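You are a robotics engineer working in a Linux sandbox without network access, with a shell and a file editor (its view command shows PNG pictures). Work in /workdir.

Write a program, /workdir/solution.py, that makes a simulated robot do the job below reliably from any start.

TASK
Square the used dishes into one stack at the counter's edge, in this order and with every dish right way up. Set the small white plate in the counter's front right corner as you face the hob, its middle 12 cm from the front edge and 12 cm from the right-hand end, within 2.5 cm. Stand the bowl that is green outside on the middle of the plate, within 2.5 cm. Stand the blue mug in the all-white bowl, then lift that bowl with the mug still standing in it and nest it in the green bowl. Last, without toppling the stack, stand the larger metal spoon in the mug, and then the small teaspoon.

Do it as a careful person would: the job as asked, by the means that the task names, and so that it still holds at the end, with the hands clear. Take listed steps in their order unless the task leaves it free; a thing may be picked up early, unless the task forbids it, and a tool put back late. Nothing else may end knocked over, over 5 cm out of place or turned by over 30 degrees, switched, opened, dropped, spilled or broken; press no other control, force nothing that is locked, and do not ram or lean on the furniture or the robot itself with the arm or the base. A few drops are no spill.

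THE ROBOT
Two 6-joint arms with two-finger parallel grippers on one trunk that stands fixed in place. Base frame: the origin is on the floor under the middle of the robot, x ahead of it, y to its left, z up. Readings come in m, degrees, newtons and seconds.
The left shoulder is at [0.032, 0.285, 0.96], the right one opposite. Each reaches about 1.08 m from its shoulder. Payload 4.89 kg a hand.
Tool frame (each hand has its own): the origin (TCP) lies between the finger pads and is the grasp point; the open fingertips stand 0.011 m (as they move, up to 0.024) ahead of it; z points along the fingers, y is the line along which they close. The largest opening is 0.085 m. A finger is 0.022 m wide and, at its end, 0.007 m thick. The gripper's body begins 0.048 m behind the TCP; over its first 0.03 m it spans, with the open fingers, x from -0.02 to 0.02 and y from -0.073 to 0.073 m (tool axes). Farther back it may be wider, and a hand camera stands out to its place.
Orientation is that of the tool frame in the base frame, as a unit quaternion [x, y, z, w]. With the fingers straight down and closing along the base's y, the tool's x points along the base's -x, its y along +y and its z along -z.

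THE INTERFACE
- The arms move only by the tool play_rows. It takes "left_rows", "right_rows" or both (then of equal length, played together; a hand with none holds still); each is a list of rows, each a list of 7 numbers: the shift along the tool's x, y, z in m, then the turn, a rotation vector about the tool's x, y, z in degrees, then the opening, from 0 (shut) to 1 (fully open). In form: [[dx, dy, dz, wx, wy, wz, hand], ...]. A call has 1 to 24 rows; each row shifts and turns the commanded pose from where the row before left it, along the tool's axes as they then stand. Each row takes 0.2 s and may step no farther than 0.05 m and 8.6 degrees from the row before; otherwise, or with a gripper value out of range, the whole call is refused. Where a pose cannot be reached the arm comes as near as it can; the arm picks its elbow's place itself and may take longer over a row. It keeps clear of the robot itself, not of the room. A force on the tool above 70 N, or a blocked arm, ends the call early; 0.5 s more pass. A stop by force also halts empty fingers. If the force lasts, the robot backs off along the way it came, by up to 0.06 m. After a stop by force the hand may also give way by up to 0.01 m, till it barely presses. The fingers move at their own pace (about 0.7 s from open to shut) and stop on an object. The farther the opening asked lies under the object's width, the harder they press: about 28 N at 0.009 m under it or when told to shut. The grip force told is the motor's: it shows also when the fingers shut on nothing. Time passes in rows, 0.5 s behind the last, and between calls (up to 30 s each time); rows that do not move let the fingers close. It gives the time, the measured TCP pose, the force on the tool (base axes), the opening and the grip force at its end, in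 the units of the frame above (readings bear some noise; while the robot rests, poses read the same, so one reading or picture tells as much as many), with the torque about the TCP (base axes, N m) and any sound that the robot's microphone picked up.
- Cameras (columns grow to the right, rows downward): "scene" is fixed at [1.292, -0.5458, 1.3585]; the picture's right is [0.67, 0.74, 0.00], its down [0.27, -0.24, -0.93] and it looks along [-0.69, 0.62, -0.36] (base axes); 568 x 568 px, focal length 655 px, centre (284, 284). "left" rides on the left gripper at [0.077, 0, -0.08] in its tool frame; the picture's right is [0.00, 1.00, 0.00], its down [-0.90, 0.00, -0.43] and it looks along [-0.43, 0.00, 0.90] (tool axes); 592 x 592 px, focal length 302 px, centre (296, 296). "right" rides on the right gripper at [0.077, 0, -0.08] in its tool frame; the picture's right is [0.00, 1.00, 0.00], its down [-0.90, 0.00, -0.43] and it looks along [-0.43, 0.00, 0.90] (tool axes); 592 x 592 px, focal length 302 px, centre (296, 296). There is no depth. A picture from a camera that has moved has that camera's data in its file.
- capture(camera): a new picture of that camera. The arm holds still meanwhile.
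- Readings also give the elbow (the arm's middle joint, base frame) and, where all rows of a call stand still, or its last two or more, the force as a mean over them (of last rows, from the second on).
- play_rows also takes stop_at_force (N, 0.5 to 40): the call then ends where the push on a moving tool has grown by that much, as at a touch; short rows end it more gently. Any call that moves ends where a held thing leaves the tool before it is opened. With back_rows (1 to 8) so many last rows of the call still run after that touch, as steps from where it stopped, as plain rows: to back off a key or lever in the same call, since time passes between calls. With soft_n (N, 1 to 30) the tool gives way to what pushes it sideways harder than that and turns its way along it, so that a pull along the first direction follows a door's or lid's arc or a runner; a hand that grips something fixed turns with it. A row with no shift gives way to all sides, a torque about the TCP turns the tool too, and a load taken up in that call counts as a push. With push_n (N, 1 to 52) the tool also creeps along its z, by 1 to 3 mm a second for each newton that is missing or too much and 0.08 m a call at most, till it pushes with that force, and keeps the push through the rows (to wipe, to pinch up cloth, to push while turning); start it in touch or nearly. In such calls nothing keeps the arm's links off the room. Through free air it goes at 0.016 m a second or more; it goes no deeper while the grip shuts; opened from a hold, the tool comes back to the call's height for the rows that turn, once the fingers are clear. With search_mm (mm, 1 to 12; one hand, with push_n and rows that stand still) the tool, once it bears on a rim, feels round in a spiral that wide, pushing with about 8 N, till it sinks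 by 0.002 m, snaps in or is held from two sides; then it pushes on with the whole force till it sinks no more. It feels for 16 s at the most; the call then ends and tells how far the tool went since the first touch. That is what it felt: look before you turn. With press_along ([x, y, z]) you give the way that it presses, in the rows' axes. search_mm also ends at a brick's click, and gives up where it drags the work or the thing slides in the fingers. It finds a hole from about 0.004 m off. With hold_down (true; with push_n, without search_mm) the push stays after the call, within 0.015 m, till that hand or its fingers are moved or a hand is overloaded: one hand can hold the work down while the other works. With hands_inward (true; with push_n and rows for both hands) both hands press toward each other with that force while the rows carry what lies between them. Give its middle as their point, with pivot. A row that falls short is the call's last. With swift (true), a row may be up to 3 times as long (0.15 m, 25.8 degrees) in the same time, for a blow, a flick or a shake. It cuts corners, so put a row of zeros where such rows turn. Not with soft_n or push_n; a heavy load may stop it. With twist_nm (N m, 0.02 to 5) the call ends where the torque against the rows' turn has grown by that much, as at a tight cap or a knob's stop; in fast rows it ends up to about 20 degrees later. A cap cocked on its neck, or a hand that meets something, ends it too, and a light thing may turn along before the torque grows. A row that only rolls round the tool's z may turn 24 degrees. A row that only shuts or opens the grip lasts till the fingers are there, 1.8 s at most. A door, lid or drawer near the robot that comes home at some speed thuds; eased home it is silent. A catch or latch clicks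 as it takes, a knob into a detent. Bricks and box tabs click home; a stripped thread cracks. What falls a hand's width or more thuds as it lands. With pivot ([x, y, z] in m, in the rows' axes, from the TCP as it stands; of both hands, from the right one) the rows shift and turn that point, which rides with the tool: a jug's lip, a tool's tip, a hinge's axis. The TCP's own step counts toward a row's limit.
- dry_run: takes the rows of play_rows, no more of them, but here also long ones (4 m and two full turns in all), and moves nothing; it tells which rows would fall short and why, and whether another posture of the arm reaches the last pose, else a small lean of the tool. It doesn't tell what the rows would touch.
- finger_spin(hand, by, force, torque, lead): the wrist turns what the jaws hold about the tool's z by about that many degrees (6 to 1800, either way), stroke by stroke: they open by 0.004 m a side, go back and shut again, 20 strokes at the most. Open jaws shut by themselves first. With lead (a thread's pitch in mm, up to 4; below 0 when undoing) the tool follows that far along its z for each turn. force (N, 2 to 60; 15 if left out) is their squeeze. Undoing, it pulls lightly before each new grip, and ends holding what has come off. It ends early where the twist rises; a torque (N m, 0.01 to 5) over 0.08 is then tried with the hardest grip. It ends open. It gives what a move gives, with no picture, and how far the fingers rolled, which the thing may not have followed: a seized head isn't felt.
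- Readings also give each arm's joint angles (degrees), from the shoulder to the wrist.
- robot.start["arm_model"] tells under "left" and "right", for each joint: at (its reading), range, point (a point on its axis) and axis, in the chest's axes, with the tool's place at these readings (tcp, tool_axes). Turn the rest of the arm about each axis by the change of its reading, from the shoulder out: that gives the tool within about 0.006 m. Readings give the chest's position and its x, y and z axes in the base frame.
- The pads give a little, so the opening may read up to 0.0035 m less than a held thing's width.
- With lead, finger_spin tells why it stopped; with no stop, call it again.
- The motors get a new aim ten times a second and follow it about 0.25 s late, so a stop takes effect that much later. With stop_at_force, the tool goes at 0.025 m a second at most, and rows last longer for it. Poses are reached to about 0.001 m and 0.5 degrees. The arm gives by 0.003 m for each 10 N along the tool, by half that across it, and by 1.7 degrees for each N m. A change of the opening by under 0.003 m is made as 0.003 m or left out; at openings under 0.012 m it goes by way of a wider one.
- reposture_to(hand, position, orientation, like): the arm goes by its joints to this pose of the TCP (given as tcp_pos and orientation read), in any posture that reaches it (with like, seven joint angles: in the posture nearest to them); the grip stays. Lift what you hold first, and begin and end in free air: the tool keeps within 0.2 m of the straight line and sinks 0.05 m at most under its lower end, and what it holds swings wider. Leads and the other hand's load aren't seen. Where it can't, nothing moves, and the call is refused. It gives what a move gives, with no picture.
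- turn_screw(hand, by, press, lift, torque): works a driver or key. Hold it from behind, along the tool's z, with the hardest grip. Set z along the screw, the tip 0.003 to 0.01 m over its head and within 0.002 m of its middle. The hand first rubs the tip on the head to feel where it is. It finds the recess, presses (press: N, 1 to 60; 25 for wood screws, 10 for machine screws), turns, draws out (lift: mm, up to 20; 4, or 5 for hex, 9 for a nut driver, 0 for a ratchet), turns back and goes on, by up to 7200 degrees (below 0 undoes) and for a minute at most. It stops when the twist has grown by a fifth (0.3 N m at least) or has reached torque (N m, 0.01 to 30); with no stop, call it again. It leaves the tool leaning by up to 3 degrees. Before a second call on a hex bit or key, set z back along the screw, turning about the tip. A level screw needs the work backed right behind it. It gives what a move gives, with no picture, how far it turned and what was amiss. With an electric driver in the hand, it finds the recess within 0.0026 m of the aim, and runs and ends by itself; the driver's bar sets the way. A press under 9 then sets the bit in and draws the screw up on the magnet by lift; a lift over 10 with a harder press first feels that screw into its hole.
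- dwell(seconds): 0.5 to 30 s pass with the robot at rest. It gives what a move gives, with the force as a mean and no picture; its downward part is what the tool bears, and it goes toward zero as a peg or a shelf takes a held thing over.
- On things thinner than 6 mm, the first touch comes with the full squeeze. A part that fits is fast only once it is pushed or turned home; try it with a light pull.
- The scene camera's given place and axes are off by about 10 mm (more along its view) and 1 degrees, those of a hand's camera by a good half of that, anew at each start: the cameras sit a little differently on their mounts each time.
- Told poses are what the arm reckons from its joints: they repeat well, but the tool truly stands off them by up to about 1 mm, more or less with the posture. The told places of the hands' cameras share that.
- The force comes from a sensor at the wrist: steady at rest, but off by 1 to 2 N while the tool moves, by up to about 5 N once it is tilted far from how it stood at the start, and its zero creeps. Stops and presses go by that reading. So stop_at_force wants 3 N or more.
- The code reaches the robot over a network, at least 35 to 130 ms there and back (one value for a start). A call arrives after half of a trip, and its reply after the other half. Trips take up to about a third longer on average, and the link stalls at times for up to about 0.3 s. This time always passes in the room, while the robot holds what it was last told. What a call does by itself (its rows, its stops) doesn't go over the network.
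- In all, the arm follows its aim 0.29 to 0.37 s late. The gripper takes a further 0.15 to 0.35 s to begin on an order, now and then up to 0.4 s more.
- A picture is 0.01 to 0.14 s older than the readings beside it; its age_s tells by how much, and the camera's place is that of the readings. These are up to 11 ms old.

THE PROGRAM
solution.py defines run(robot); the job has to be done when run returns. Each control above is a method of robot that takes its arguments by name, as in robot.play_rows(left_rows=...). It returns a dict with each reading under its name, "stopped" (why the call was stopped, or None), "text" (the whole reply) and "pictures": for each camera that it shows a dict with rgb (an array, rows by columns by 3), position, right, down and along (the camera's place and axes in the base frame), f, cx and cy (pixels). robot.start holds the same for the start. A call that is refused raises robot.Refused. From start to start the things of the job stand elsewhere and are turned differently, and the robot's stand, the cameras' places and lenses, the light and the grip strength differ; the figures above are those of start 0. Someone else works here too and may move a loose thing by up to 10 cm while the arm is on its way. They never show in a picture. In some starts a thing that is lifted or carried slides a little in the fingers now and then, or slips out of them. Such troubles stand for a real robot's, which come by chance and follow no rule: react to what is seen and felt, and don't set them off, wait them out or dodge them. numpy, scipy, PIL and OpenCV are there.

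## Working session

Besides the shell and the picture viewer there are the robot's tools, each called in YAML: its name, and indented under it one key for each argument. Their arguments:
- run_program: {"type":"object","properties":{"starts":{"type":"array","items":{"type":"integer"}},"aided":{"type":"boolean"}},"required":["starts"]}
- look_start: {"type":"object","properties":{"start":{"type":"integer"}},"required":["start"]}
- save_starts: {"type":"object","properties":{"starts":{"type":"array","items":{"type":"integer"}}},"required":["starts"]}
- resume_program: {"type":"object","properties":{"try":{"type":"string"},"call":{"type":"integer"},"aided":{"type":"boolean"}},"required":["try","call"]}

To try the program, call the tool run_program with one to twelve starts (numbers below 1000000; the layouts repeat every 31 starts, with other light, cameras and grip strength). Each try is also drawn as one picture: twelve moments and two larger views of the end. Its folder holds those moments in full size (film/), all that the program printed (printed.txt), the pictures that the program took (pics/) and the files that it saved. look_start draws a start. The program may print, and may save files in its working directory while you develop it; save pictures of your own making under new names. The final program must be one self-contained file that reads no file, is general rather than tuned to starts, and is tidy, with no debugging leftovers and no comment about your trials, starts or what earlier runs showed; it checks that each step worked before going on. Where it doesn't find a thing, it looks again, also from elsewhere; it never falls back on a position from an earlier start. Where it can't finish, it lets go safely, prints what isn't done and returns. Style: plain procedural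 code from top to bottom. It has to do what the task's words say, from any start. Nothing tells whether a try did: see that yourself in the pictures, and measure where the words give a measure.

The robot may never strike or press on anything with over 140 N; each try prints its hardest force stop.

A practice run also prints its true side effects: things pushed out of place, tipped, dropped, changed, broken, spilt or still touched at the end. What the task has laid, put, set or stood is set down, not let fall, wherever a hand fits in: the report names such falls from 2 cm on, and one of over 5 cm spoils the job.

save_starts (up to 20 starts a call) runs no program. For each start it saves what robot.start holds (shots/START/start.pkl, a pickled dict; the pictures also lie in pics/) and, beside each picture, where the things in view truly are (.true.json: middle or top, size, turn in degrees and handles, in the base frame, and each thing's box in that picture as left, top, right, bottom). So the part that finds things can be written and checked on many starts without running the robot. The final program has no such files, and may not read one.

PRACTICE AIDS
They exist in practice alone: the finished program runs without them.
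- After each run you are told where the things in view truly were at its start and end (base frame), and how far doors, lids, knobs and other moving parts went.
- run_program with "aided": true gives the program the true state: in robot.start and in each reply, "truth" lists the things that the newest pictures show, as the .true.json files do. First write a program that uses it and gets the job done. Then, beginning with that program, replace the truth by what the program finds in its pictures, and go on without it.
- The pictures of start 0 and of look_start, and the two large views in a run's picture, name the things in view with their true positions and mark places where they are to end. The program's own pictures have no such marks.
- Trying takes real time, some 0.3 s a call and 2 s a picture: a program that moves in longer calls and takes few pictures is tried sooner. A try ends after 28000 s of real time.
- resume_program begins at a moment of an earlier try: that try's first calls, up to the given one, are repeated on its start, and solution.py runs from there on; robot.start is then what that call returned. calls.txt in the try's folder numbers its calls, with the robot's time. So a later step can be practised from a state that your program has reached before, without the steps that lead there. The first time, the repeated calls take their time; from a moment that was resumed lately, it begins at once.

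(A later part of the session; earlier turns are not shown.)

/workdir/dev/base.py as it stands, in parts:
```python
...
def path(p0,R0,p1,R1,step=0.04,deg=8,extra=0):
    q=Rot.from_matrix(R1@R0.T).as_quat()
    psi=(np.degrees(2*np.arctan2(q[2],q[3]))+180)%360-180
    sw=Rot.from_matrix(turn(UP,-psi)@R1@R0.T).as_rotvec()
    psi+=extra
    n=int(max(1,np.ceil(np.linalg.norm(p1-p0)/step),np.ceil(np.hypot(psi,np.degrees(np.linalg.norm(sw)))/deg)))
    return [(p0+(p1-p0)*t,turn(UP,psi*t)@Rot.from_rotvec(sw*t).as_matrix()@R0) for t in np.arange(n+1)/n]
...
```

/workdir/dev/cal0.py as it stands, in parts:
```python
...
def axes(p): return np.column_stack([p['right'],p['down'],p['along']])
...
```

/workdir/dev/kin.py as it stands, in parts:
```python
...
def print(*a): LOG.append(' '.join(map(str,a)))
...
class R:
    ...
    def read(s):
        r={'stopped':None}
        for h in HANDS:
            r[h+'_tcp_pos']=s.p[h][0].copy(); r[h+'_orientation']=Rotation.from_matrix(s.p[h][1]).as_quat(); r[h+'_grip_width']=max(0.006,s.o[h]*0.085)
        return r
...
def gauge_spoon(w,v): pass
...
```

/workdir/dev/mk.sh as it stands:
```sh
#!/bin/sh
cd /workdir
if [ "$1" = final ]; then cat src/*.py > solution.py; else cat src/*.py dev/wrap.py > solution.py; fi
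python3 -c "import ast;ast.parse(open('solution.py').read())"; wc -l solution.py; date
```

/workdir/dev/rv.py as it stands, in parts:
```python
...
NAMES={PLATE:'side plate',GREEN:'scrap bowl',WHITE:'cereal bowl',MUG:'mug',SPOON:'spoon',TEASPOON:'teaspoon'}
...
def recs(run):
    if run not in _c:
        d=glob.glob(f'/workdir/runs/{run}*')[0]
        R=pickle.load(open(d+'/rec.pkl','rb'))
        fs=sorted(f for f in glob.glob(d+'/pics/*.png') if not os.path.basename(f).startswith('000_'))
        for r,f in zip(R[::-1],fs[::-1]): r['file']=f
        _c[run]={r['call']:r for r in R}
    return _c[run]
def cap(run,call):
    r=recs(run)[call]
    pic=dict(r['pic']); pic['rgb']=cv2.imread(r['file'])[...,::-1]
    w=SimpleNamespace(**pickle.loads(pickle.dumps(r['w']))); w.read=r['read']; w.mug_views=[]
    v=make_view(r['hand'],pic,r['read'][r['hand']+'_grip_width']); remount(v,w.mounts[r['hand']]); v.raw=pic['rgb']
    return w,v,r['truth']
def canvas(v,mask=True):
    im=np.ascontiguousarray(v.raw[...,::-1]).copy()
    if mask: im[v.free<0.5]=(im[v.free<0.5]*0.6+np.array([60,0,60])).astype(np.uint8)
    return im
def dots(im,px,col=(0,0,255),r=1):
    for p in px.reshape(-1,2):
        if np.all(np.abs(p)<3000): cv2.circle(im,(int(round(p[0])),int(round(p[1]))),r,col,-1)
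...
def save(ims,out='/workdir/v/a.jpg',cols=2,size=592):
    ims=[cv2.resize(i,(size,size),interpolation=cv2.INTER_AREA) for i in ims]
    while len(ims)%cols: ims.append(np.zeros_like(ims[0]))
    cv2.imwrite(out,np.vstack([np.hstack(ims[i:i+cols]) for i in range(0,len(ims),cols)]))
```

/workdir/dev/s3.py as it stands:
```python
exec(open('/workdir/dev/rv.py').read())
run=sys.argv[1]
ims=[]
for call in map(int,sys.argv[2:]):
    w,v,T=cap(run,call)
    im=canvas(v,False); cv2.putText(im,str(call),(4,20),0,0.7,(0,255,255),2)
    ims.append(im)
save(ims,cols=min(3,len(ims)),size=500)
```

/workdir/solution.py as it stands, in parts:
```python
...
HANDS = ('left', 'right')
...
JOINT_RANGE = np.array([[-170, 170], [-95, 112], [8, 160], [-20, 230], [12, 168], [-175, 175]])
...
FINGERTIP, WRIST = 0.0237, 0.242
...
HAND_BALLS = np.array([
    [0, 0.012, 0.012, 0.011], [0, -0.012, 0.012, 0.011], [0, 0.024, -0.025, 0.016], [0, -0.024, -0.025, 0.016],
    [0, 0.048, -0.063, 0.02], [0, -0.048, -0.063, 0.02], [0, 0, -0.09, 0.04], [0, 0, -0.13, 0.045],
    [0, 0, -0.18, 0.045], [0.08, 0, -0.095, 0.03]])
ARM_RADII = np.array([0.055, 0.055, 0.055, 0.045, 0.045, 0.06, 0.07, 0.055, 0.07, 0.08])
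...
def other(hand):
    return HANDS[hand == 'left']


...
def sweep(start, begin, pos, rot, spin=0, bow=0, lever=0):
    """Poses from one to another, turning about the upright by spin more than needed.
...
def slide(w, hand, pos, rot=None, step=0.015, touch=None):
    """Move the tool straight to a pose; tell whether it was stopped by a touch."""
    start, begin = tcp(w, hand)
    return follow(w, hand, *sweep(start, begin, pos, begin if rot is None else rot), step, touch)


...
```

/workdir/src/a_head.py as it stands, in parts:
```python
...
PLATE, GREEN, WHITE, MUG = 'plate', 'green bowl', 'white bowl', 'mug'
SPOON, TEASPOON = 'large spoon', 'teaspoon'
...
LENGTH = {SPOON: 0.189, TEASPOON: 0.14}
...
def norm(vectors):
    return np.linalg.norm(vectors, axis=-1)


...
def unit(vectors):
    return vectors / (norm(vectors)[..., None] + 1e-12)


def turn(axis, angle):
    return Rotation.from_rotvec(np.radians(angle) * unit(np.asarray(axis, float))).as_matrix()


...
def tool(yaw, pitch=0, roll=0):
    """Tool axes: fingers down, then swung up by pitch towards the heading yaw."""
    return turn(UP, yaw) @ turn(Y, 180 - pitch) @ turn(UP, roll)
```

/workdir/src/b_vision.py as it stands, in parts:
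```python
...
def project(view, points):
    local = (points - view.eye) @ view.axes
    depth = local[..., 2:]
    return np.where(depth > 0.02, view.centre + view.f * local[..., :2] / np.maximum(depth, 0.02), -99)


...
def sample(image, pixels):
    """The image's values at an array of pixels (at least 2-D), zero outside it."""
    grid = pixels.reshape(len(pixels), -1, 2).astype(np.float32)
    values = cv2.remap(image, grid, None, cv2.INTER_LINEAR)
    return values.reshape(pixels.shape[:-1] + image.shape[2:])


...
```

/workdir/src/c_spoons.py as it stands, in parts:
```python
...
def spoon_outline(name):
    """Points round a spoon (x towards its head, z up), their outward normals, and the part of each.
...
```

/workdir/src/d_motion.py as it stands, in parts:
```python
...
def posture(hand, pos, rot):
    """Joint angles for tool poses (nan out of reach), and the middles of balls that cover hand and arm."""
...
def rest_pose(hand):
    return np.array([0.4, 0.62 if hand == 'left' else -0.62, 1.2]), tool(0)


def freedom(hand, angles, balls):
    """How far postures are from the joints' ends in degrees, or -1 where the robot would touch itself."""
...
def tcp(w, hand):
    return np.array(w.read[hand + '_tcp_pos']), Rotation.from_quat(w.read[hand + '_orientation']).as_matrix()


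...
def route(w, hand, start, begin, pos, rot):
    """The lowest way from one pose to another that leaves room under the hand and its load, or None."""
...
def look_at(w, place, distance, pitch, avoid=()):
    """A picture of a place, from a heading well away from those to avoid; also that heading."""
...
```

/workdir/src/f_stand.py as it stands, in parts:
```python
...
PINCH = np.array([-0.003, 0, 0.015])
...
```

View /workdir/v/a.jpg

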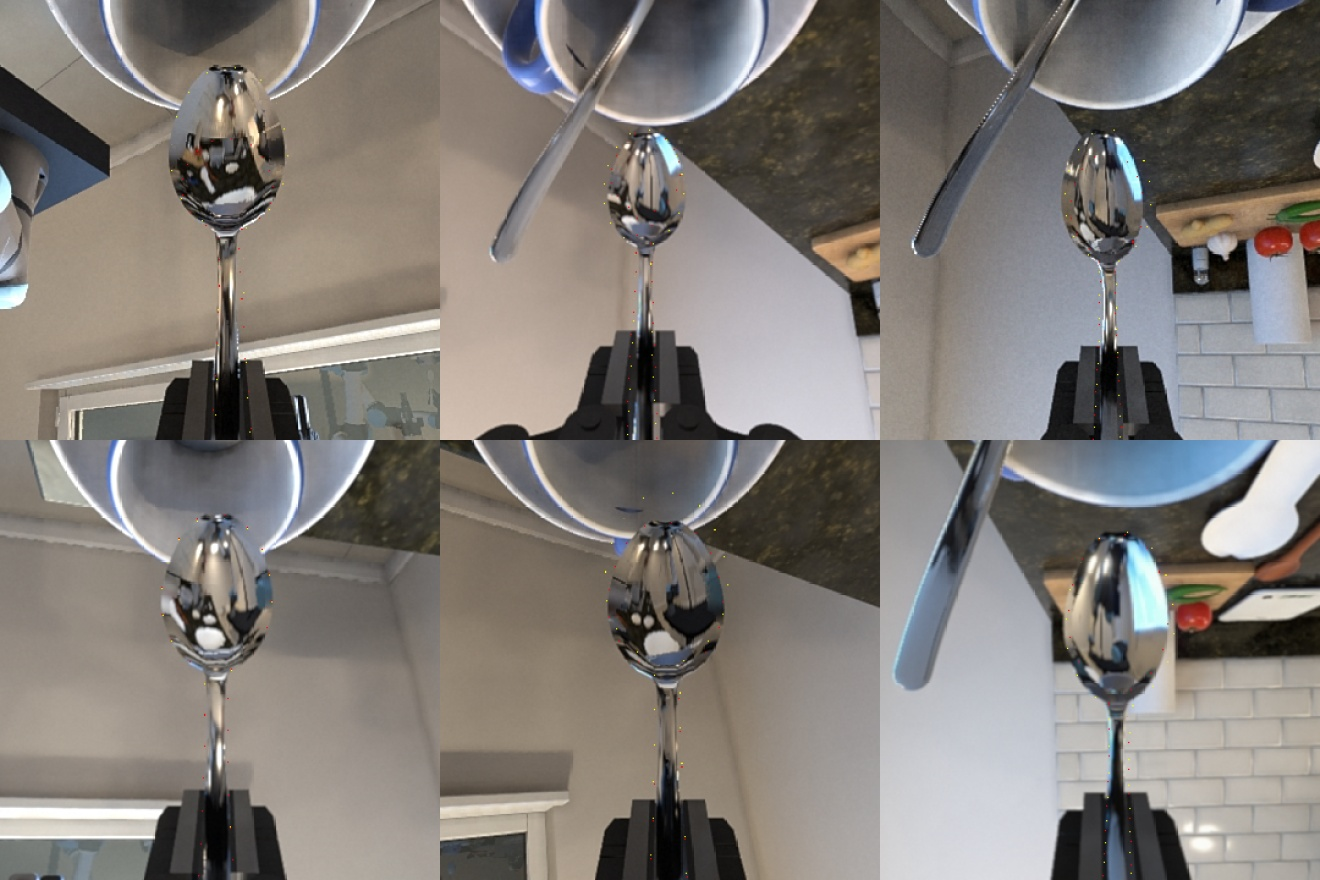

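```bash
cd /workdir && cat > dev/s8.py <<'EOF'
exec(open('/workdir/dev/rv.py').read())
def cases():
    out=[]
    for d in sorted(glob.glob('/workdir/runs/0*')):
        run=os.path.basename(d)
        if run<'016' or not os.path.exists(d+'/rec.pkl'): continue
        last=-9
        try: RR=recs(run)
        except Exception: continue
        for c,r in RR.items():
            L=r['w'].get('load')
            if L and L.name in LENGTH and NAMES[L.name] in r['truth'] and r['hand']==L.hand and 'file' in r:
                if c-last>12 or not out or out[-1][2]!=L.name: out.append((run,c,L.name))
                last=c
    return out
def truth_tip(w,T):
    t=T[NAMES[w.load.name]]; pos,rot=tcp(w,w.load.hand); Ln=LENGTH[w.load.name]
    # spoon in the tool's x-z plane with the told tilt
    best=None
    for s in np.arange(-35,35,0.1):
        ax=rot@turn(Y,s)@w.load.axes; e=abs(np.degrees(np.arccos(ax[2,2]))-t['tilt'])
        if best is None or e<best[0]: best=(e,s,rot.T@ax)
    _,s,ax=best; mid=rot.T@(np.array(t['centre'])-pos)
    return mid+ax@np.array([0.5,0,0.063-0.048])*Ln,s,mid
if __name__=='__main__':
  for run,c,n in cases():
    w,v,T=cap(run,c); tip,s,mid=truth_tip(w,T); t0=w.load.tip.copy(); gauge_spoon(w,v)
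    print(run,c,n[:5],'swing %.0f'%s,'nominal err',(t0-tip)*1000,'gauge err',(w.load.tip-tip)*1000,'BAD' if norm(w.load.tip-tip)>0.008 else '')
EOF
python3 dev/s8.py
```

```text
017_start0 104 large swing -1 nominal err [ 1.6 -0.2 -2.1] gauge err [ 0.4 -0.2 -0.4] 
017_start0 130 teasp swing -0 nominal err [-0.4 -0.3 -1.3] gauge err [-1.  -0.3  1.1] 
018_start1 97 large swing 0 nominal err [ 1.3  0.4 -1.3] gauge err [ 1.9  0.4 -2.1] 
018_start1 119 teasp swing 1 nominal err [-0.1  0.3 -0.7] gauge err [-0.1  0.3 -0.7] 
018_start2 228 large swing 0 nominal err [1.8 0.6 0.4] gauge err [ 3.5  0.6 -2.1] 
018_start4 116 large swing 0 nominal err [-0.5  0.8 -0.1] gauge err [-0.   0.8 -1. ] 
018_start4 175 teasp swing 0 nominal err [-1.7  0.  -1.1] gauge err [-3.7  0.   1.3] 
018_start5 106 large swing -0 nominal err [ 1.   0.5 -1.3] gauge err [ 1.   0.5 -1.3] 
018_start5 132 teasp swing 0 nominal err [-1.2 -0.3 -0.2] gauge err [ 0.5 -0.3 -0.9] 
018_start5 165 teasp swing -1 nominal err [ 0.3  0.4 -1.7] gauge err [ 1.2  0.4 -2.9] 
018_start7 98 large swing 0 nominal err [-0.4 -0.8 -1.3] gauge err [ 4.5 -0.8 30.3] BAD
018_start7 122 teasp swing 0 nominal err [-1.  -0.3 -0.2] gauge err [ 0.4 -0.3 -2.1] 
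020_start11 102 large swing -0 nominal err [ 2.1  1.  -1.4] gauge err [0.4 1.  1.1] 
020_start11 127 teasp swing 0 nominal err [0.5 0.5 1. ] gauge err [-1.5  0.5 31.8] BAD
020_start2 98 large swing -0 nominal err [ 2.8  0.2 -0.4] gauge err [ 3.3  0.2 -1.3] 
020_start2 140 teasp swing -1 nominal err [-0.   0.7 -1.5] gauge err [-10.5   0.7  23.7] BAD
020_start5 101 large swing 1 nominal err [-0.2 -0.1  0.4] gauge err [ 0.7 -0.1 -2.7] 
020_start5 127 teasp swing 0 nominal err [-1.2 -0.2 -1. ] gauge err [-0.4 -0.2 -0.4] 
020_start6 101 large swing -0 nominal err [ 0.3  0.4 -1.1] gauge err [-0.8  0.4 -3.1] 
020_start6 142 teasp swing -1 nominal err [-1.6 -0.2 -2.5] gauge err [-1.7 -0.2  9.6] BAD
020_start8 106 large swing -0 nominal err [-0.4  0.6 -1.9] gauge err [-25.5   0.6  38.8] BAD
020_start8 168 teasp swing 0 nominal err [-1.2  0.5 -0.2] gauge err [-3.1  0.5 29.2] BAD
020_start9 120 large swing -4 nominal err [ 8.   0.5 -6.9] gauge err [-0.2  0.5  2. ] 
020_start9 143 teasp swing -1 nominal err [0.8 0.7 0.1] gauge err [-2.2  0.7  0.8] 
```

```bash
cd /workdir && cat > dev/s7.py <<'EOF'
exec(open('/workdir/dev/rv.py').read())
ims=[]
for a in sys.argv[1:]:
    run,call=a.split(':'); w,v,T=cap(run,int(call)); im=canvas(v,False)
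    pos,rot=tcp(w,w.load.hand); pts=spoon_outline(w.load.name)[0]
    P=project(v,pos+(w.load.end+pts@w.load.axes.T)@rot.T); c=P[pts[:,0]>0.68*LENGTH[w.load.name]].mean(0).astype(int); o=c-[85,75]
    im=cv2.resize(im[o[1]:o[1]+170,o[0]:o[0]+170],None,fx=3,fy=3,interpolation=cv2.INTER_CUBIC)
    dots(im,(P-o+0.5)*3-0.5,(0,255,255),2)
    gauge_spoon(w,v)
    dots(im,(project(v,pos+(w.load.end+pts@w.load.axes.T)@rot.T)-o+0.5)*3-0.5,(0,0,255),2)
    ims.append(im)
save(ims,cols=3,size=440)
EOF
python3 dev/s7.py 020_start8:106 020_start11:127 020_start2:140 018_start7:98 020_start8:168 020_start6:142
```

```text
(no output)
```

View /workdir/v/a.jpg

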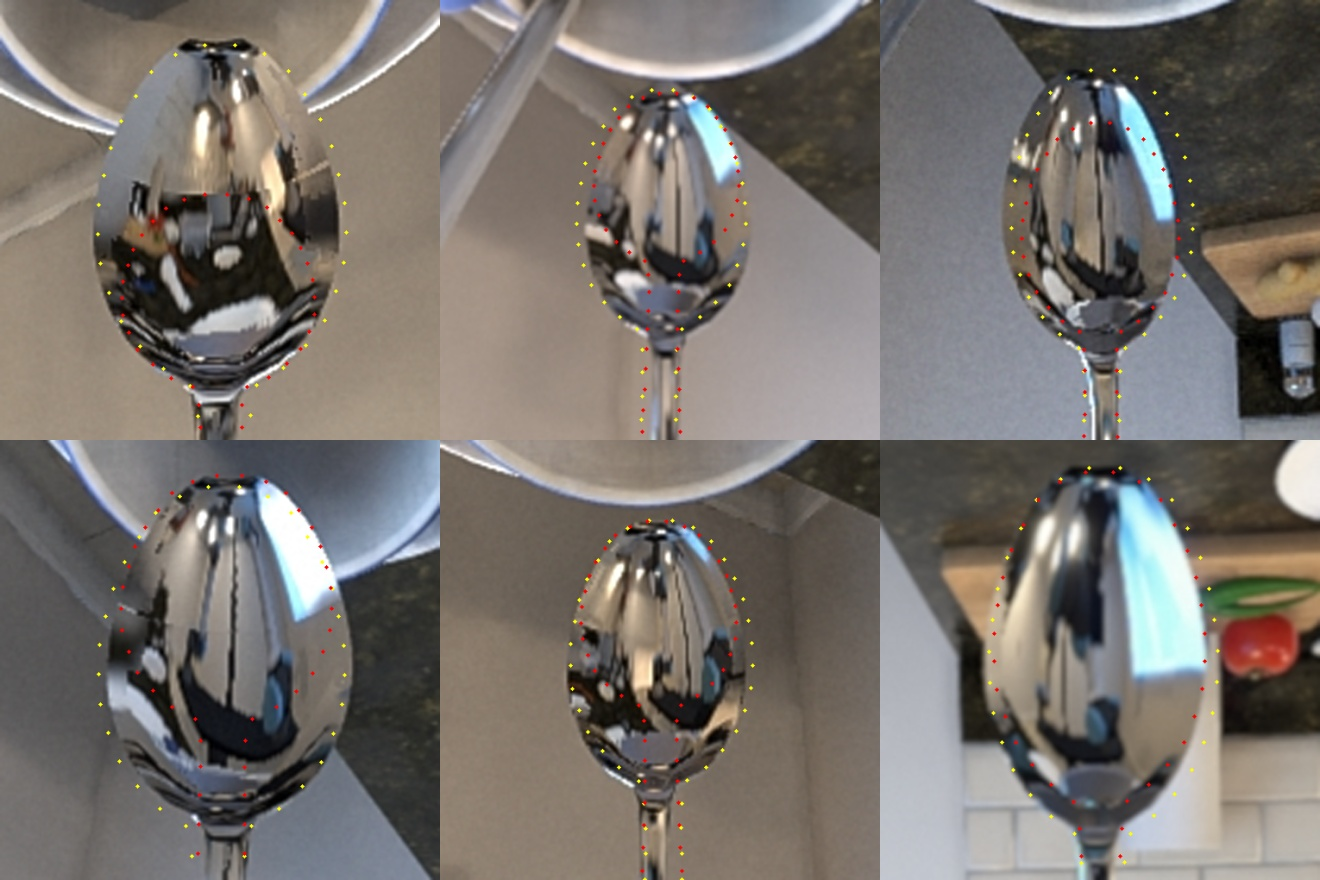

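```bash
cd /workdir && cat > /tmp/g1.py <<'EOF'
__name__='k'
exec(open('/workdir/dev/s8.py').read())
C=[]
for run,c,n in cases():
    w,v,T=cap(run,c); C.append((run,c,w,v,truth_tip(w,T)[0]))
SL=np.arange(-0.024,0.0241,0.001); SW=np.arange(-30,30.1,1.0); SD=np.arange(-0.0015,0.0016,0.0005)
slid,swung=np.array(list(itertools.product(SL,SW))).T
swings=Rotation.from_rotvec(np.radians(swung)[:,None]*Y).as_matrix()
def field(w,v,shrink,mode,c0):
    load=w.load; pos,rot=tcp(w,load.hand); points,normals,_=spoon_outline(load.name)
    outer=points[:,0]>0.6*LENGTH[load.name]; points=(points-shrink*normals)[outer]; normals=normals[outer]
    ends=PINCH+np.einsum('nij,nj->ni',swings,load.end-PINCH+slid[:,None]*load.axes[:,0])
    axes=(rot@swings@load.axes).transpose(0,2,1)
    P=(pos+ends@rot.T)[:,None]+points@axes; N=normals@axes
    px=project(v,P); nn=unit(project(v,P+0.001*N)-px)
    L=np.log(v.rgb+12); out=[]
    for sd in np.arange(-3,3.1,1):
        q=px+[sd,0]
        S=[sample(L,q+k*nn) for k in mode]
        d=[np.abs(a-b).mean(-1) for a,b in zip(S,S[1:])]
        out.append((d[0]/(d[0]+sum(d[1:])+c0)).mean(1))
    tips=ends+(swings@load.axes)@np.array([1,0,0.063])*LENGTH[load.name]
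    return np.max(out,0),tips
for shrink in (0.0005,0.001):
  for mode in ((-1.3,1.3,4),(-1.3,1.3,3.5,6,9),(-2,1.5,4,7,10,14)):
    for c0 in (0.06,):
        E=[];M=[]
        for run,c,w,v,tip in C:
            s,tips=field(w,v,shrink,mode,c0); e=norm(tips-tip); E.append(e[s.argmax()]*1000); M.append(s[e<0.007].max()-s[e>0.014].max())
        print(shrink,mode,c0,'\n  err',np.array(E).round().astype(int),'\n  mar',(np.array(M)*100).round().astype(int))
EOF
python3 /tmp/g1.py
```

```text
0.0005 (-1.3, 1.3, 4) 0.06 
  err [ 5  3  4  6  7  4  6  4  5  7  5  5  5  3  6 25  4  5  6  4  4  2  5  6] 
  mar [ 7  6  6 11  5  6  2  3 12 11 17  7  6  7  4 -5  8  6 13 17  4  7 12 20]
0.0005 (-1.3, 1.3, 3.5, 6, 9) 0.06 
  err [5 3 4 6 7 4 3 4 5 7 5 5 5 3 6 6 4 4 6 4 4 4 6 5] 
  mar [14 11 10 15 10 12  3 10 17 16 21  7 13 12 11  0 10 11  8 14 11 12 15 21]
0.0005 (-2, 1.5, 4, 7, 10, 14) 0.06 
  err [5 3 4 4 7 6 6 6 5 5 5 6 7 3 6 2 6 5 6 4 6 4 5 6] 
  mar [15  6 14 12  9 12  1 11 15 16 22  7 13  9 11  4 13 10  4 12  8 12 16 20]
0.001 (-1.3, 1.3, 4) 0.06 
  err [ 9  8  9 11  9  6  9  8 10 10  8  8  9  8  8 19  8 10  8  7  9  7  8  8] 
  mar [ 5  1  4  2  1  4 -2  0  2  5  6 -2 -1  0 -5 -4  4  8  3 12  2 12  2  8]
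0.001 (-1.3, 1.3, 3.5, 6, 9) 0.06 
  err [ 9  8  6 11  9  6  9  8  8 10  8  8  9  8  8  5  8 10 13  7  9  7  8  8] 
  mar [13  5  9  7  7 10 -1  8  3  6 10  0  8  6  1  1  8 12  0 11  9 15  7  8]
0.001 (-2, 1.5, 4, 7, 10, 14) 0.06 
  err [ 7  8  6  9  9  6  9  8 10 10  8 11  9  8 10  5  8 10 15  7  9  7 10  9] 
  mar [14  3 13  7  5 12 -1  7  0  1  7 -3  8  5  2  6  9  8 -3  9  9 12  8  6]
```

```bash
cd /workdir && sed -i 's/for shrink in (0.0005,0.001):/for shrink in (0,0.00025):/; s/for mode in .*:$/for mode in ((-1.3,1.3,3.5,6,9),(-1.5,1.3,3,5,8,11,14)):/; s/for c0 in (0.06,)/for c0 in (0.03,0.08)/' /tmp/g1.py && python3 /tmp/g1.py
```

```text
0 (-1.3, 1.3, 3.5, 6, 9) 0.03 
  err [1 2 1 2 3 1 4 2 3 2 1 3 3 1 4 2 2 0 1 2 2 3 3 2] 
  mar [11  7 11 10 11 10  3 11 17 17 19 10 13 11 10  5 12 12  9 10  8 12 10 18]
0 (-1.3, 1.3, 3.5, 6, 9) 0.08 
  err [1 2 1 1 3 1 4 2 1 0 1 3 1 1 4 2 2 0 1 2 1 4 3 2] 
  mar [ 7  6  9  8  8  8  2  6 14 13 17 10 10  9  4  3 11  8  8 10  5 10  8 17]
0 (-1.5, 1.3, 3, 5, 8, 11, 14) 0.03 
  err [1 2 1 1 3 2 4 2 3 2 3 3 3 1 4 2 2 0 1 2 1 2 3 2] 
  mar [15  7 12  8 12 12  3 13 15 17 20  7 13 11 11  5 13 12  6 11  8 12 13 21]
0 (-1.5, 1.3, 3, 5, 8, 11, 14) 0.08 
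  err [1 2 1 1 3 2 4 2 2 2 1 3 3 1 4 2 2 0 1 2 1 2 3 2] 
  mar [11  6 10  7  9  9  1  8 14 15 18  8 10 10  6  5 11  8  7 10  7  9  9 20]
0.00025 (-1.3, 1.3, 3.5, 6, 9) 0.03 
  err [5 1 2 2 5 4 3 4 5 4 3 3 5 1 4 6 4 4 6 3 4 2 6 3] 
  mar [13 10 13 14 12 15  6 12 20 17 25  8 16 12 10  2 13 15  7 11 11 15 15 23]
0.00025 (-1.3, 1.3, 3.5, 6, 9) 0.08 
  err [ 3  1  2  2  5  4  3  4  5  2  3  3  5  1  4 20  4  2  6  1  4  2  3  3] 
  mar [ 9  7 10 12  8 11  3  7 16 16 23  9  9 10  6  0  9  9  7 12  8 12 10 21]
0.00025 (-1.5, 1.3, 3, 5, 8, 11, 14) 0.03 
  err [5 1 2 2 5 4 3 4 5 3 3 3 5 1 6 6 4 2 6 1 4 2 6 3] 
  mar [16  7 11 13 13 16  4 14 18 17 25  7 16 12 11  1 13 14  4 11 12 14 15 23]
0.00025 (-1.5, 1.3, 3, 5, 8, 11, 14) 0.08 
  err [5 1 2 2 5 4 3 4 3 3 3 3 4 1 4 6 4 2 6 1 4 2 3 3] 
  mar [12  5  9 11  9 12  1 10 15 16 22  7 10 10  7  1 10 10  5 10  9 12 12 22]
```

```bash
cd /workdir && tail -12 runs/020_start9/log.txt | cut -c1-200; tail -16 runs/020_start6/log.txt | cut -c1-200; for s in 2 5 6 8 9 11; do grep -A6 "gauge \(large\|teasp\)" runs/020_start$s/log.txt | grep "  \. " | sed -n '2,3p;7,8p' | cut -c1-140; done; python3 dev/s3.py 020_start6 151 153 155 110
```

```text
[141]    . left n24 [0.5946, 0.0763, 1.0832] F [-0.2, -0.1, 0.0] w 0.0073 gf 33.5 
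[142]    . left n21 [0.4749, -0.2243, 1.1691] F [-0.3, -1.3, -1.9] w 0.0073 gf 33.9 
[143] gauge teaspoon tip [65.6 -0.  69.3] mid [ 8.  -0.  29.4] true [ 9.6 -0.7 29.5] T(yaw 157 tilt 83)
[143] spot mug True sup [0.87] [ 463.5 -219.2 1050.3] tilt 8.9 err[-6.1 -2.7  1.8] T(yaw -67 tilt 10) handle 296
[144]    . left n7 [0.4608, -0.2305, 1.1645] F [0.1, -1.6, -1.8] w 0.0073 gf 33.7 
[145]    . left n12 [0.4701, -0.2275, 1.1071] F [-0.1, -2.0, -2.0] w 0.0073 gf 33.8 
[146]    . left n20 [0.4753, -0.2244, 1.0617] F [-0.5, -1.4, -2.5] w 0.0073 gf 34.0 in row 18 (left hand): TOUCH; the 
[147]    . left n3 [0.4749, -0.2238, 1.0625] F [-0.2, 0.1, -0.2] w 0.0187 gf 0.2 
[149] PRINT Trying again: the left arm fell short.
[150]    . left n3 [0.4081, -0.2052, 1.1195] F [-0.3, -1.7, -2.3] w 0.0847 gf 0.0 
[152] PRINT The stack stands in the corner with both spoons in the mug.
[152] real time 848
[142] spot mug True sup [0.9] [ 570.1 -331.9 1050.4] tilt 8.3 err[ 1.4 -8.1  1.9] T(yaw -36 tilt 10) handle 68
[143]    . left n8 [0.5798, -0.3475, 1.1625] F [-1.7, 1.2, 1.2] w 0.0072 gf 31.0 
[144]    . left n12 [0.5812, -0.3395, 1.1063] F [-1.5, 0.6, 1.9] w 0.0072 gf 30.3 
[145]    . left n20 [0.5829, -0.3334, 1.0657] F [-2.0, 0.6, 1.3] w 0.0072 gf 31.0 in row 17 (left hand): TOUCH; the 
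[146]    . left n3 [0.5827, -0.3341, 1.0661] F [-2.8, 1.5, 3.3] w 0.0187 gf 0.0 
[151] MOVED teaspoon [ 595. -330. 1138.] -> [ 598. -334. 1030.] tilt 80
[151] spot mug True sup [0.94] [ 569.  -331.2 1045.8] tilt 1.8 err[-1.8 -6.6 -2.7] T(yaw -37 tilt 9) handle 324
[151] handles [307] T(yaw 127 tilt 54) T(yaw 139 tilt 80) T(yaw -37 tilt 9)
[153] spot mug True sup [0.96] [ 568.7 -332.7 1044.5] tilt 4.1 err[-2.1 -8.2 -4. ] T(yaw -37 tilt 9) handle 324
[153] handles [299] T(yaw 127 tilt 54) T(yaw 139 tilt 80) T(yaw -37 tilt 9)
[155] spot mug True sup [0.95] [ 569.  -331.7 1047. ] tilt 2.6 err[-1.8 -7.1 -1.5] T(yaw -37 tilt 9) handle 324
[155] handles [306, 354] T(yaw 127 tilt 54) T(yaw 139 tilt 80) T(yaw -37 tilt 9)
[155] spot white bowl True sup [0.96] [ 576.7 -328.9 1007.1] tilt 0.5 err[-0.3 -0.9 -1.9] T(yaw -78 tilt 0) 
[155] spot plate True sup [1.0] [ 572.2 -330.1  930.9] tilt 0.3 err[ 1.2 -0.1  0.9] T(yaw -171 tilt 0) 
[156] PRINT The stack stands in the corner with both spoons in the mug.
[156] real time 842
[100]    . left n12 [0.5182, -0.3272, 1.1318] F [1.4, -0.6, -2.9] w 0.0092 gf 38.0 
[101]    . left n20 [0.5185, -0.3267, 1.0808] F [1.5, -0.9, -2.0] w 0.0092 gf 37.3 in row 20 (left hand): TOUCH; the 
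[143]    . right n20 [0.5372, -0.3337, 1.0552] F [0.4, 0.5, 2.3] w 0.0073 gf 37.2 
[144]    . right n3 [0.5377, -0.3342, 1.0547] F [0.8, 0.5, 2.4] w 0.0187 gf 0.1 
[103]    . left n12 [0.5263, -0.3331, 1.1289] F [-2.2, 0.1, 0.8] w 0.0092 gf 28.5 
[104]    . left n20 [0.525, -0.3314, 1.0833] F [-1.2, 0.6, 2.4] w 0.0092 gf 28.6 in row 19 (left hand): TOUCH; the 
[130]    . left n20 [0.5244, -0.3467, 1.0566] F [0.2, 0.9, 3.5] w 0.0075 gf 28.9 in row 20 (left hand): TOUCH; the 
[131]    . left n3 [0.5243, -0.3465, 1.057] F [-0.3, 0.8, 3.2] w 0.018 gf 0.1 
[103]    . left n12 [0.5641, -0.3441, 1.1298] F [-1.5, 0.1, 0.8] w 0.0094 gf 30.4 
[104]    . left n20 [0.5666, -0.3372, 1.083] F [-0.8, -0.6, 1.7] w 0.0094 gf 30.5 in row 19 (left hand): TOUCH; the 
[145]    . left n20 [0.5829, -0.3334, 1.0657] F [-2.0, 0.6, 1.3] w 0.0072 gf 31.0 in row 17 (left hand): TOUCH; the 
[146]    . left n3 [0.5827, -0.3341, 1.0661] F [-2.8, 1.5, 3.3] w 0.0187 gf 0.0 
[108]    . left n12 [0.5093, -0.266, 1.1484] F [0.2, 0.1, 0.2] w 0.0092 gf 34.5 
[109]    . left n20 [0.5102, -0.273, 1.0887] F [0.1, 0.5, -0.4] w 0.0092 gf 33.9 
[171]    . left n20 [0.5312, -0.2854, 1.0702] F [0.6, 1.2, -2.6] w 0.0071 gf 33.8 
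[172]    . left n3 [0.5312, -0.2854, 1.0703] F [0.3, 1.4, -2.0] w 0.0191 gf 0.0 
[122]    . left n12 [0.453, -0.2262, 1.1337] F [0.0, -1.1, -2.2] w 0.0088 gf 33.5 
[123]    . left n20 [0.4598, -0.2231, 1.0796] F [0.3, -2.3, -0.3] w 0.0088 gf 33.6 in row 20 (left hand): TOUCH; the 
[146]    . left n20 [0.4753, -0.2244, 1.0617] F [-0.5, -1.4, -2.5] w 0.0073 gf 34.0 in row 18 (left hand): TOUCH; the 
[147]    . left n3 [0.4749, -0.2238, 1.0625] F [-0.2, 0.1, -0.2] w 0.0187 gf 0.2 
[104]    . left n12 [0.5258, -0.3191, 1.1317] F [2.0, 0.0, -1.5] w 0.0092 gf 22.0 
[105]    . left n20 [0.5231, -0.32, 1.0809] F [2.7, -1.0, -1.0] w 0.0092 gf 21.7 in row 20 (left hand): TOUCH; the 
[130]    . left n20 [0.539, -0.3288, 1.0723] F [-2.6, 0.5, -0.6] w 0.0072 gf 22.1 
[131]    . left n3 [0.5387, -0.3297, 1.0724] F [-2.5, 0.3, -0.9] w 0.0192 gf 0.1 
```

View /workdir/v/a.jpg

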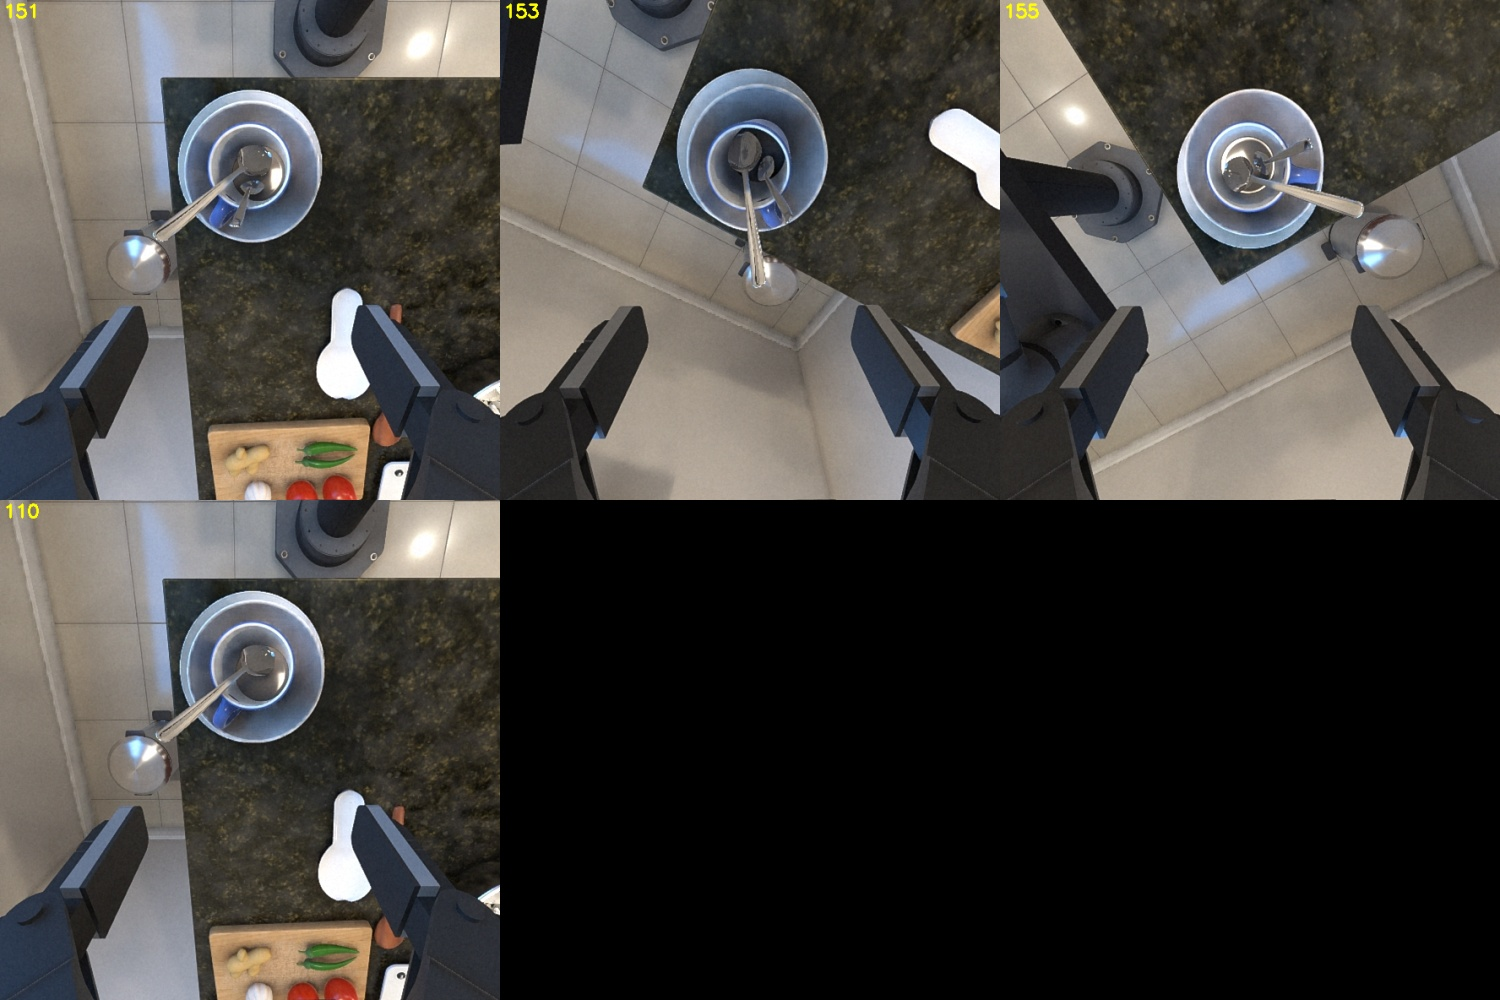

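```bash
cd /workdir && tail -7 runs/020_start9/calls.txt | cut -c1-400; cat > /tmp/t4.py <<'EOF'
exec(open('/workdir/dev/rv.py').read())
w,v,T=cap('020_start9',143)
print(w.read['left_joint angles'],posture('left',*tcp(w,'left'))[0])
w.load=None; w.standing[TEASPOON]=-20
p,r=tcp(w,'left'); p=np.array([0.4749, -0.2238, 1.0625])-0.09*r[:,2]; w.read['left_tcp_pos']=p; print(p,posture('left',p,r)[0], freedom('left',*posture('left',p,r)))
w.read['right_tcp_pos']=rest_pose('right')[0]; w.read['right_orientation']=Rotation.from_matrix(tool(0)).as_quat()
def travel(w,hand,pos,rot):
    print(hand,pos,posture(hand,pos,rot)[0])
    if hand!=w.busy: hand='left'; pos,rot=rest_pose('left')
    P,A=route(w,hand,*tcp(w,hand),pos,rot); a,b=posture(hand,P,A)
    np.set_printoptions(precision=2)
    for x in list(zip(P,a,freedom(hand,a,b)))[::3]: print(*x)
    raise SystemExit
look_at(w,w.rim[MUG].middle,0.26,-8)
EOF
python3 /tmp/t4.py
```

```text
146 348.9 s play_rows
147 350.7 s play_rows
148 353.6 s play_rows
149 355.5 s play_rows
150 356.9 s play_rows
151 358.2 s play_rows
152 363.9 s play_rows
[54.8, 22.5, 0.0, 80.2, 144.5, 114.9, 24.7] [ 54.8  22.5  80.2 144.3 115.   24.8]
[ 0.4 -0.2  1.1] [ 58.6  18.3  92.8 151.3 117.5  28. ] 50.517317849849974
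left [ 0.5 -0.2  1.2] [ 41.1  27.9  45.2  77.3  83.2 121.3]
[ 0.41 -0.2   1.12] [ 58.64  18.27  92.79 151.3  117.48  28.01] 50.517317849849974
[ 0.42 -0.2   1.13] [ 58.89  19.17  86.84 138.65 119.9   37.28] 48.10299983281354
[ 0.42 -0.19  1.14] [ 58.34  21.42  76.96 120.02 120.43  51.31] 47.569931865788675
[ 0.43 -0.19  1.15] [ 56.9   24.56  66.44 103.34 117.94  64.32] 50.06432824134046
[ 0.44 -0.18  1.16] [ 54.79  28.07  56.13  89.66 113.35  75.74] 48.13136472473967
[ 0.45 -0.18  1.17] [ 52.22  31.24  47.1   79.4  107.53  85.73] 39.09862017104739
[ 0.45 -0.17  1.18] [ 49.39  33.29  40.62  72.82 101.12  94.75] 32.61733552266755
[ 0.46 -0.17  1.2 ] [ 46.47  33.5   38.03  70.31  94.62 103.35] 30.029070326044867
[ 0.47 -0.16  1.21] [ 43.64  31.56  39.86  71.97  88.49 112.06] 31.858267432286155
[ 0.47 -0.16  1.22] [ 41.08  27.94  45.18  77.26  83.15 121.32] 37.18044996430872
```

```bash
cd /workdir && cat dev/res.py && sh dev/mk.sh && python3 dev/res.py 020_start9 143 && cat >> solution.py <<'EOF'

def run(robot):
    import base64
    w=SimpleNamespace(**_pk.loads(base64.b64decode(_RESUME))); w.mug_views=[]
    class RR:
        Refused=robot.Refused
        def play_rows(s,**k):
            x=robot.play_rows(**k); _bi.print('ROWS',len(k.get('left_rows',[])),np.round(k.get('left_rows',[[0]])[:3],3).tolist(),'\n',x['text'][:900]); return x
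        def capture(s,**k): return robot.capture(**k)
    w.robot=RR(); w.read=robot.start; w.load=None; w.standing[TEASPOON]=-20; _W.append(w)
    _bi.print(robot.start['text'][:900])
    w.opening=dict.fromkeys(HANDS,1.0)
    try: look_at(w,w.rim[MUG].middle,0.26,-8)
    except Trouble as e: _bi.print(e)
EOF
```

```text
"""append the state at a capture of a run to solution.py"""
import sys,base64
exec(open('/workdir/dev/rv.py').read())
r=recs(sys.argv[1])[int(sys.argv[2])]
w=dict(r['w']); w['mug_lookout']=None
open('/workdir/solution.py','a').write(f"\n_RESUME={base64.b64encode(pickle.dumps(w))!r}\n_RCALL={sys.argv[2]}\n")
print({k:v for k,v in w.items() if k in('busy','load','opening','unsure','standing')})
1454 solution.py
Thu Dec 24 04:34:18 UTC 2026
{'opening': {'left': 0, 'right': 1.0}, 'busy': 'left', 'load': namespace(hand='left', name='teaspoon', skip=('teaspoon',), end=array([-0.1,  0. , -0. ]), axes=array([[ 0.8, -0. ,  0.6],
       [-0. , -1. ,  0. ],
       [ 0.6, -0. , -0.8]]), tip=array([ 0.1, -0. ,  0.1]), parts=array([[-0.1,  0. , -0. ,  0. ,  0. ],
       [ 0. , -0. ,  0. ,  0. ,  0. ],
       [ 0. , -0. ,  0.1,  0. ,  0. ],
       [ 0.1, -0. ,  0.1,  0. ,  0. ]])), 'unsure': set(), 'standing': {'large spoon': np.int64(283)}}
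```

resume_program:
  try: "020_start9"
  call: 148
  aided: true

```text
start 9: the program ran to its end; ended at 356 s after 1 calls; force stops 0; side effects: none; picture: runs/021_start9/film.png
truly, at the start (base frame, m): side plate middle [0.44, -0.02, 0.92], turned 92.0 degrees; counter front strip top [0.485, 0.75, 0.91], turned -90.0 degrees; scrap bowl middle [0.65, 0.19, 0.944], turned -90.0 degrees; mug middle [0.876, -0.26, 0.957], turned -76.0 degrees; cereal bowl middle [0.473, 0.194, 0.944], turned 14.0 degrees; spoon middle [0.432, 0.645, 0.919], turned 44.0 degrees; teaspoon middle [0.403, 0.43, 0.917], turned -20.0 degrees
truly, at the end (base frame, m): side plate middle [0.47, -0.222, 0.92], turned 92.0 degrees; counter front strip top [0.485, 0.75, 0.91], turned -90.0 degrees; scrap bowl middle [0.471, -0.221, 0.95], turned -90.0 degrees; mug middle [0.478, -0.234, 1.001], turned -68.0 degrees; cereal bowl middle [0.473, -0.222, 0.975], turned 15.0 degrees; spoon middle [0.469, -0.248, 1.037], turned 101.0 degrees; teaspoon middle [0.479, -0.243, 1.029], turned 58.0 degrees; spoon rest middle [0.765, -0.065, 0.924], turned 3.0 degrees
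truly, parts that move: back right knob turns from 0 (shut) to 240 (open) degrees: 0 at the start, 0 to 0 on the way, 0 at the end; oven temperature dial turns from 0 (shut) to 260 (open) degrees: 0 at the start, 0 to 0 on the way, 0 at the end; warming knob turns from 0 (shut) to 240 (open) degrees: 0 at the start, 0 to 0 on the way, 0 at the end; front right knob turns from 0 (shut) to 240 (open) degrees: 0 at the start, 0 to 0 on the way, 0 at the end; top utensil unit drawer slides from 0 (shut) to 475 (open) mm: 0 at the start, 0 to 0 on the way, 0 at the end; store cupboard door turns from 0 (shut) to 108 (open) degrees: 0 at the start, 0 to 0 on the way, 0 at the end; oven door turns from 0 (shut) to 88 (open) degrees: -0 at the start, -0 to -0 on the way, -0 at the end; second utensil unit drawer slides from 0 (shut) to 475 (open) mm: 0 at the start, 0 to 0 on the way, 0 at the end
time: 353.6
left_tcp_pos: [0.407, -0.2059, 1.1177]
left_orientation: [0.174, 0.882, -0.034, 0.437]
left_wrist_force: [-0.2, -1.5, -1.8]
left_torque: [0.03, -0.23, 0.12]
left_grip_width: 0.0187
left_gripper_force: 0.0
left_joint angles: [61.2, 20.5, 0.0, 93.3, 155.6, 124.3, 25.4]
left_elbow: [0.1261, 0.286, 1.358]
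right_tcp_pos: [0.3992, -0.62, 1.2033]
right_orientation: [0.002, 1.0, -0.001, -0.001]
right_wrist_force: [0.1, 0.8, 0.0]
right_torque: [-0.09, 0.03, 0.01]
right_grip_width: 0.026
right_gripper_force: 0.1
right_joint angles: [-50.3, -15.6, 0.0, 94.4, 78.9, 90.1, -50.1]
right_elbow: [-0.007, -0.328, 1.3689]
left joints allow a turn about the tool's z of: [200.0, -150.0]
chest position: [0.0001, 0.0001, 0.96]
chest axes: [[1.0, 0.0, 0.0], [0.0, 1.0, 0.0], [0.0, 0.0, 1.0]]
ROWS 19 [[-0.002, 0.001, -0.0, -1.293, 1.223, -1.137, 1.0], [-0.004, 0.003, -0.001, -2.755, 2.645, -2.52, 1.0], [-0.006, 0.004, -0.001, -4.046, 4.052, -4.094, 1.0]] 
 time: 355.6
left_tcp_pos: [0.4079, -0.2052, 1.1192]
left_orientation: [0.158, 0.89, -0.024, 0.428]
left_wrist_force: [-0.4, -1.4, -2.2]
left_torque: [0.03, -0.29, 0.12]
left_grip_width: 0.0847
left_gripper_force: 0.0
left_joint angles: [61.3, 20.7, 0.0, 91.6, 151.5, 125.2, 28.3]
left_elbow: [0.1259, 0.285, 1.358]
left hand out of reach, approached as far as the arm can: row 2 (row 2: the arm would meet the other arm; short by 0.005 m and 4.0 degrees)
right_tcp_pos: [0.3992, -0.62, 1.2033]
right_orientation: [0.002, 1.0, -0.001, -0.001]
right_wrist_force: [0.1, 0.5, 0.0]
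right_torque: [-0.05, 0.02, 0.01]
right_grip_width: 0.026
right_gripper_force: 0.0
right_joint angles: [-50.3, -15.6, 0.0, 94.4, 78.9, 90.1, -50.1]
right_elbow: [-0.007, -0.328, 1.3689]
left joints allow a turn about the tool's z of: [200.0, -140.0]
chest position: [0.0001, 0.0001, 0.96]
chest axes: [[1.0, 0.0, 0.0], [0.0
the left arm fell short
```

```bash
cd /workdir && cat > dev/x2.py <<'EOF'

def run(robot):
    import pickle
    w=SimpleNamespace(robot=robot,read=robot.start,opening=dict.fromkeys(HANDS,1.0),load=None)
    rng=np.random.default_rng(0); out=[]
    for ry,rx in ((0.62,0.4),(0.8,0.36)):
        RP={h:(np.array([rx,ry if h=='left' else -ry,1.2]),tool(0)) for h in HANDS}
        for h in HANDS: slide(w,h,*RP[h],step=0.04)
        if ry>0.7:
            for c in ('scene','left','right'): robot.capture(camera=c)
        for hand in HANDS:
            s=1 if hand=='left' else -1; n=0
            idle=posture(other(hand),*RP[other(hand)])[1]; radii=np.r_[HAND_BALLS[:,3],ARM_RADII]
            while n<(220 if hand=='left' else 60):
                pos=np.array([rng.uniform(.28,.65),s*rng.uniform(-.55,.2),rng.uniform(.93,1.25)]); rot=tool(rng.uniform(-180,180),rng.uniform(0,65),rng.choice([0,0,90,-90]))
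                P,A=sweep(*tcp(w,hand),pos,rot,0,0,WRIST); k=np.linspace(0,1,25)**0.6*(len(P)-1); k=np.unique(k.round().astype(int)); P,A=P[k],A[k]
                an,b=posture(hand,P,A)
                if not np.all(np.minimum(an-JOINT_RANGE[:,0],JOINT_RANGE[:,1]-an)>0) or np.abs(np.diff(an,axis=0)).max()>60: continue
                ap=(norm(b[...,:15,None,:]-idle)-radii[:15,None]-radii).min()
                fo=(norm(b[...,:10,None,:]-b[...,None,13:,:])-radii[:10,None]-radii[13:]).min()
                if ap>0.1 and fo>0.04 and rng.random()>0.1: continue
                T=Rotation.from_matrix(A)
                rows=np.column_stack([T[:-1].inv().apply(np.diff(P,axis=0)),(T[:-1].inv()*T[1:]).as_rotvec(degrees=True),np.ones(len(P)-1)])
                try: r=robot.dry_run(**{hand+'_rows':rows.tolist()}); t=r['text']
                except robot.Refused as e: t='REFUSED '+str(e); r={}
                if not out: print({k:v for k,v in r.items()})
                out.append((hand,RP,P,A,t)); n+=1
    pickle.dump(out,open('dry.pkl','wb'))
EOF
cat src/*.py dev/x2.py > solution.py
```

```text
(no output)
```

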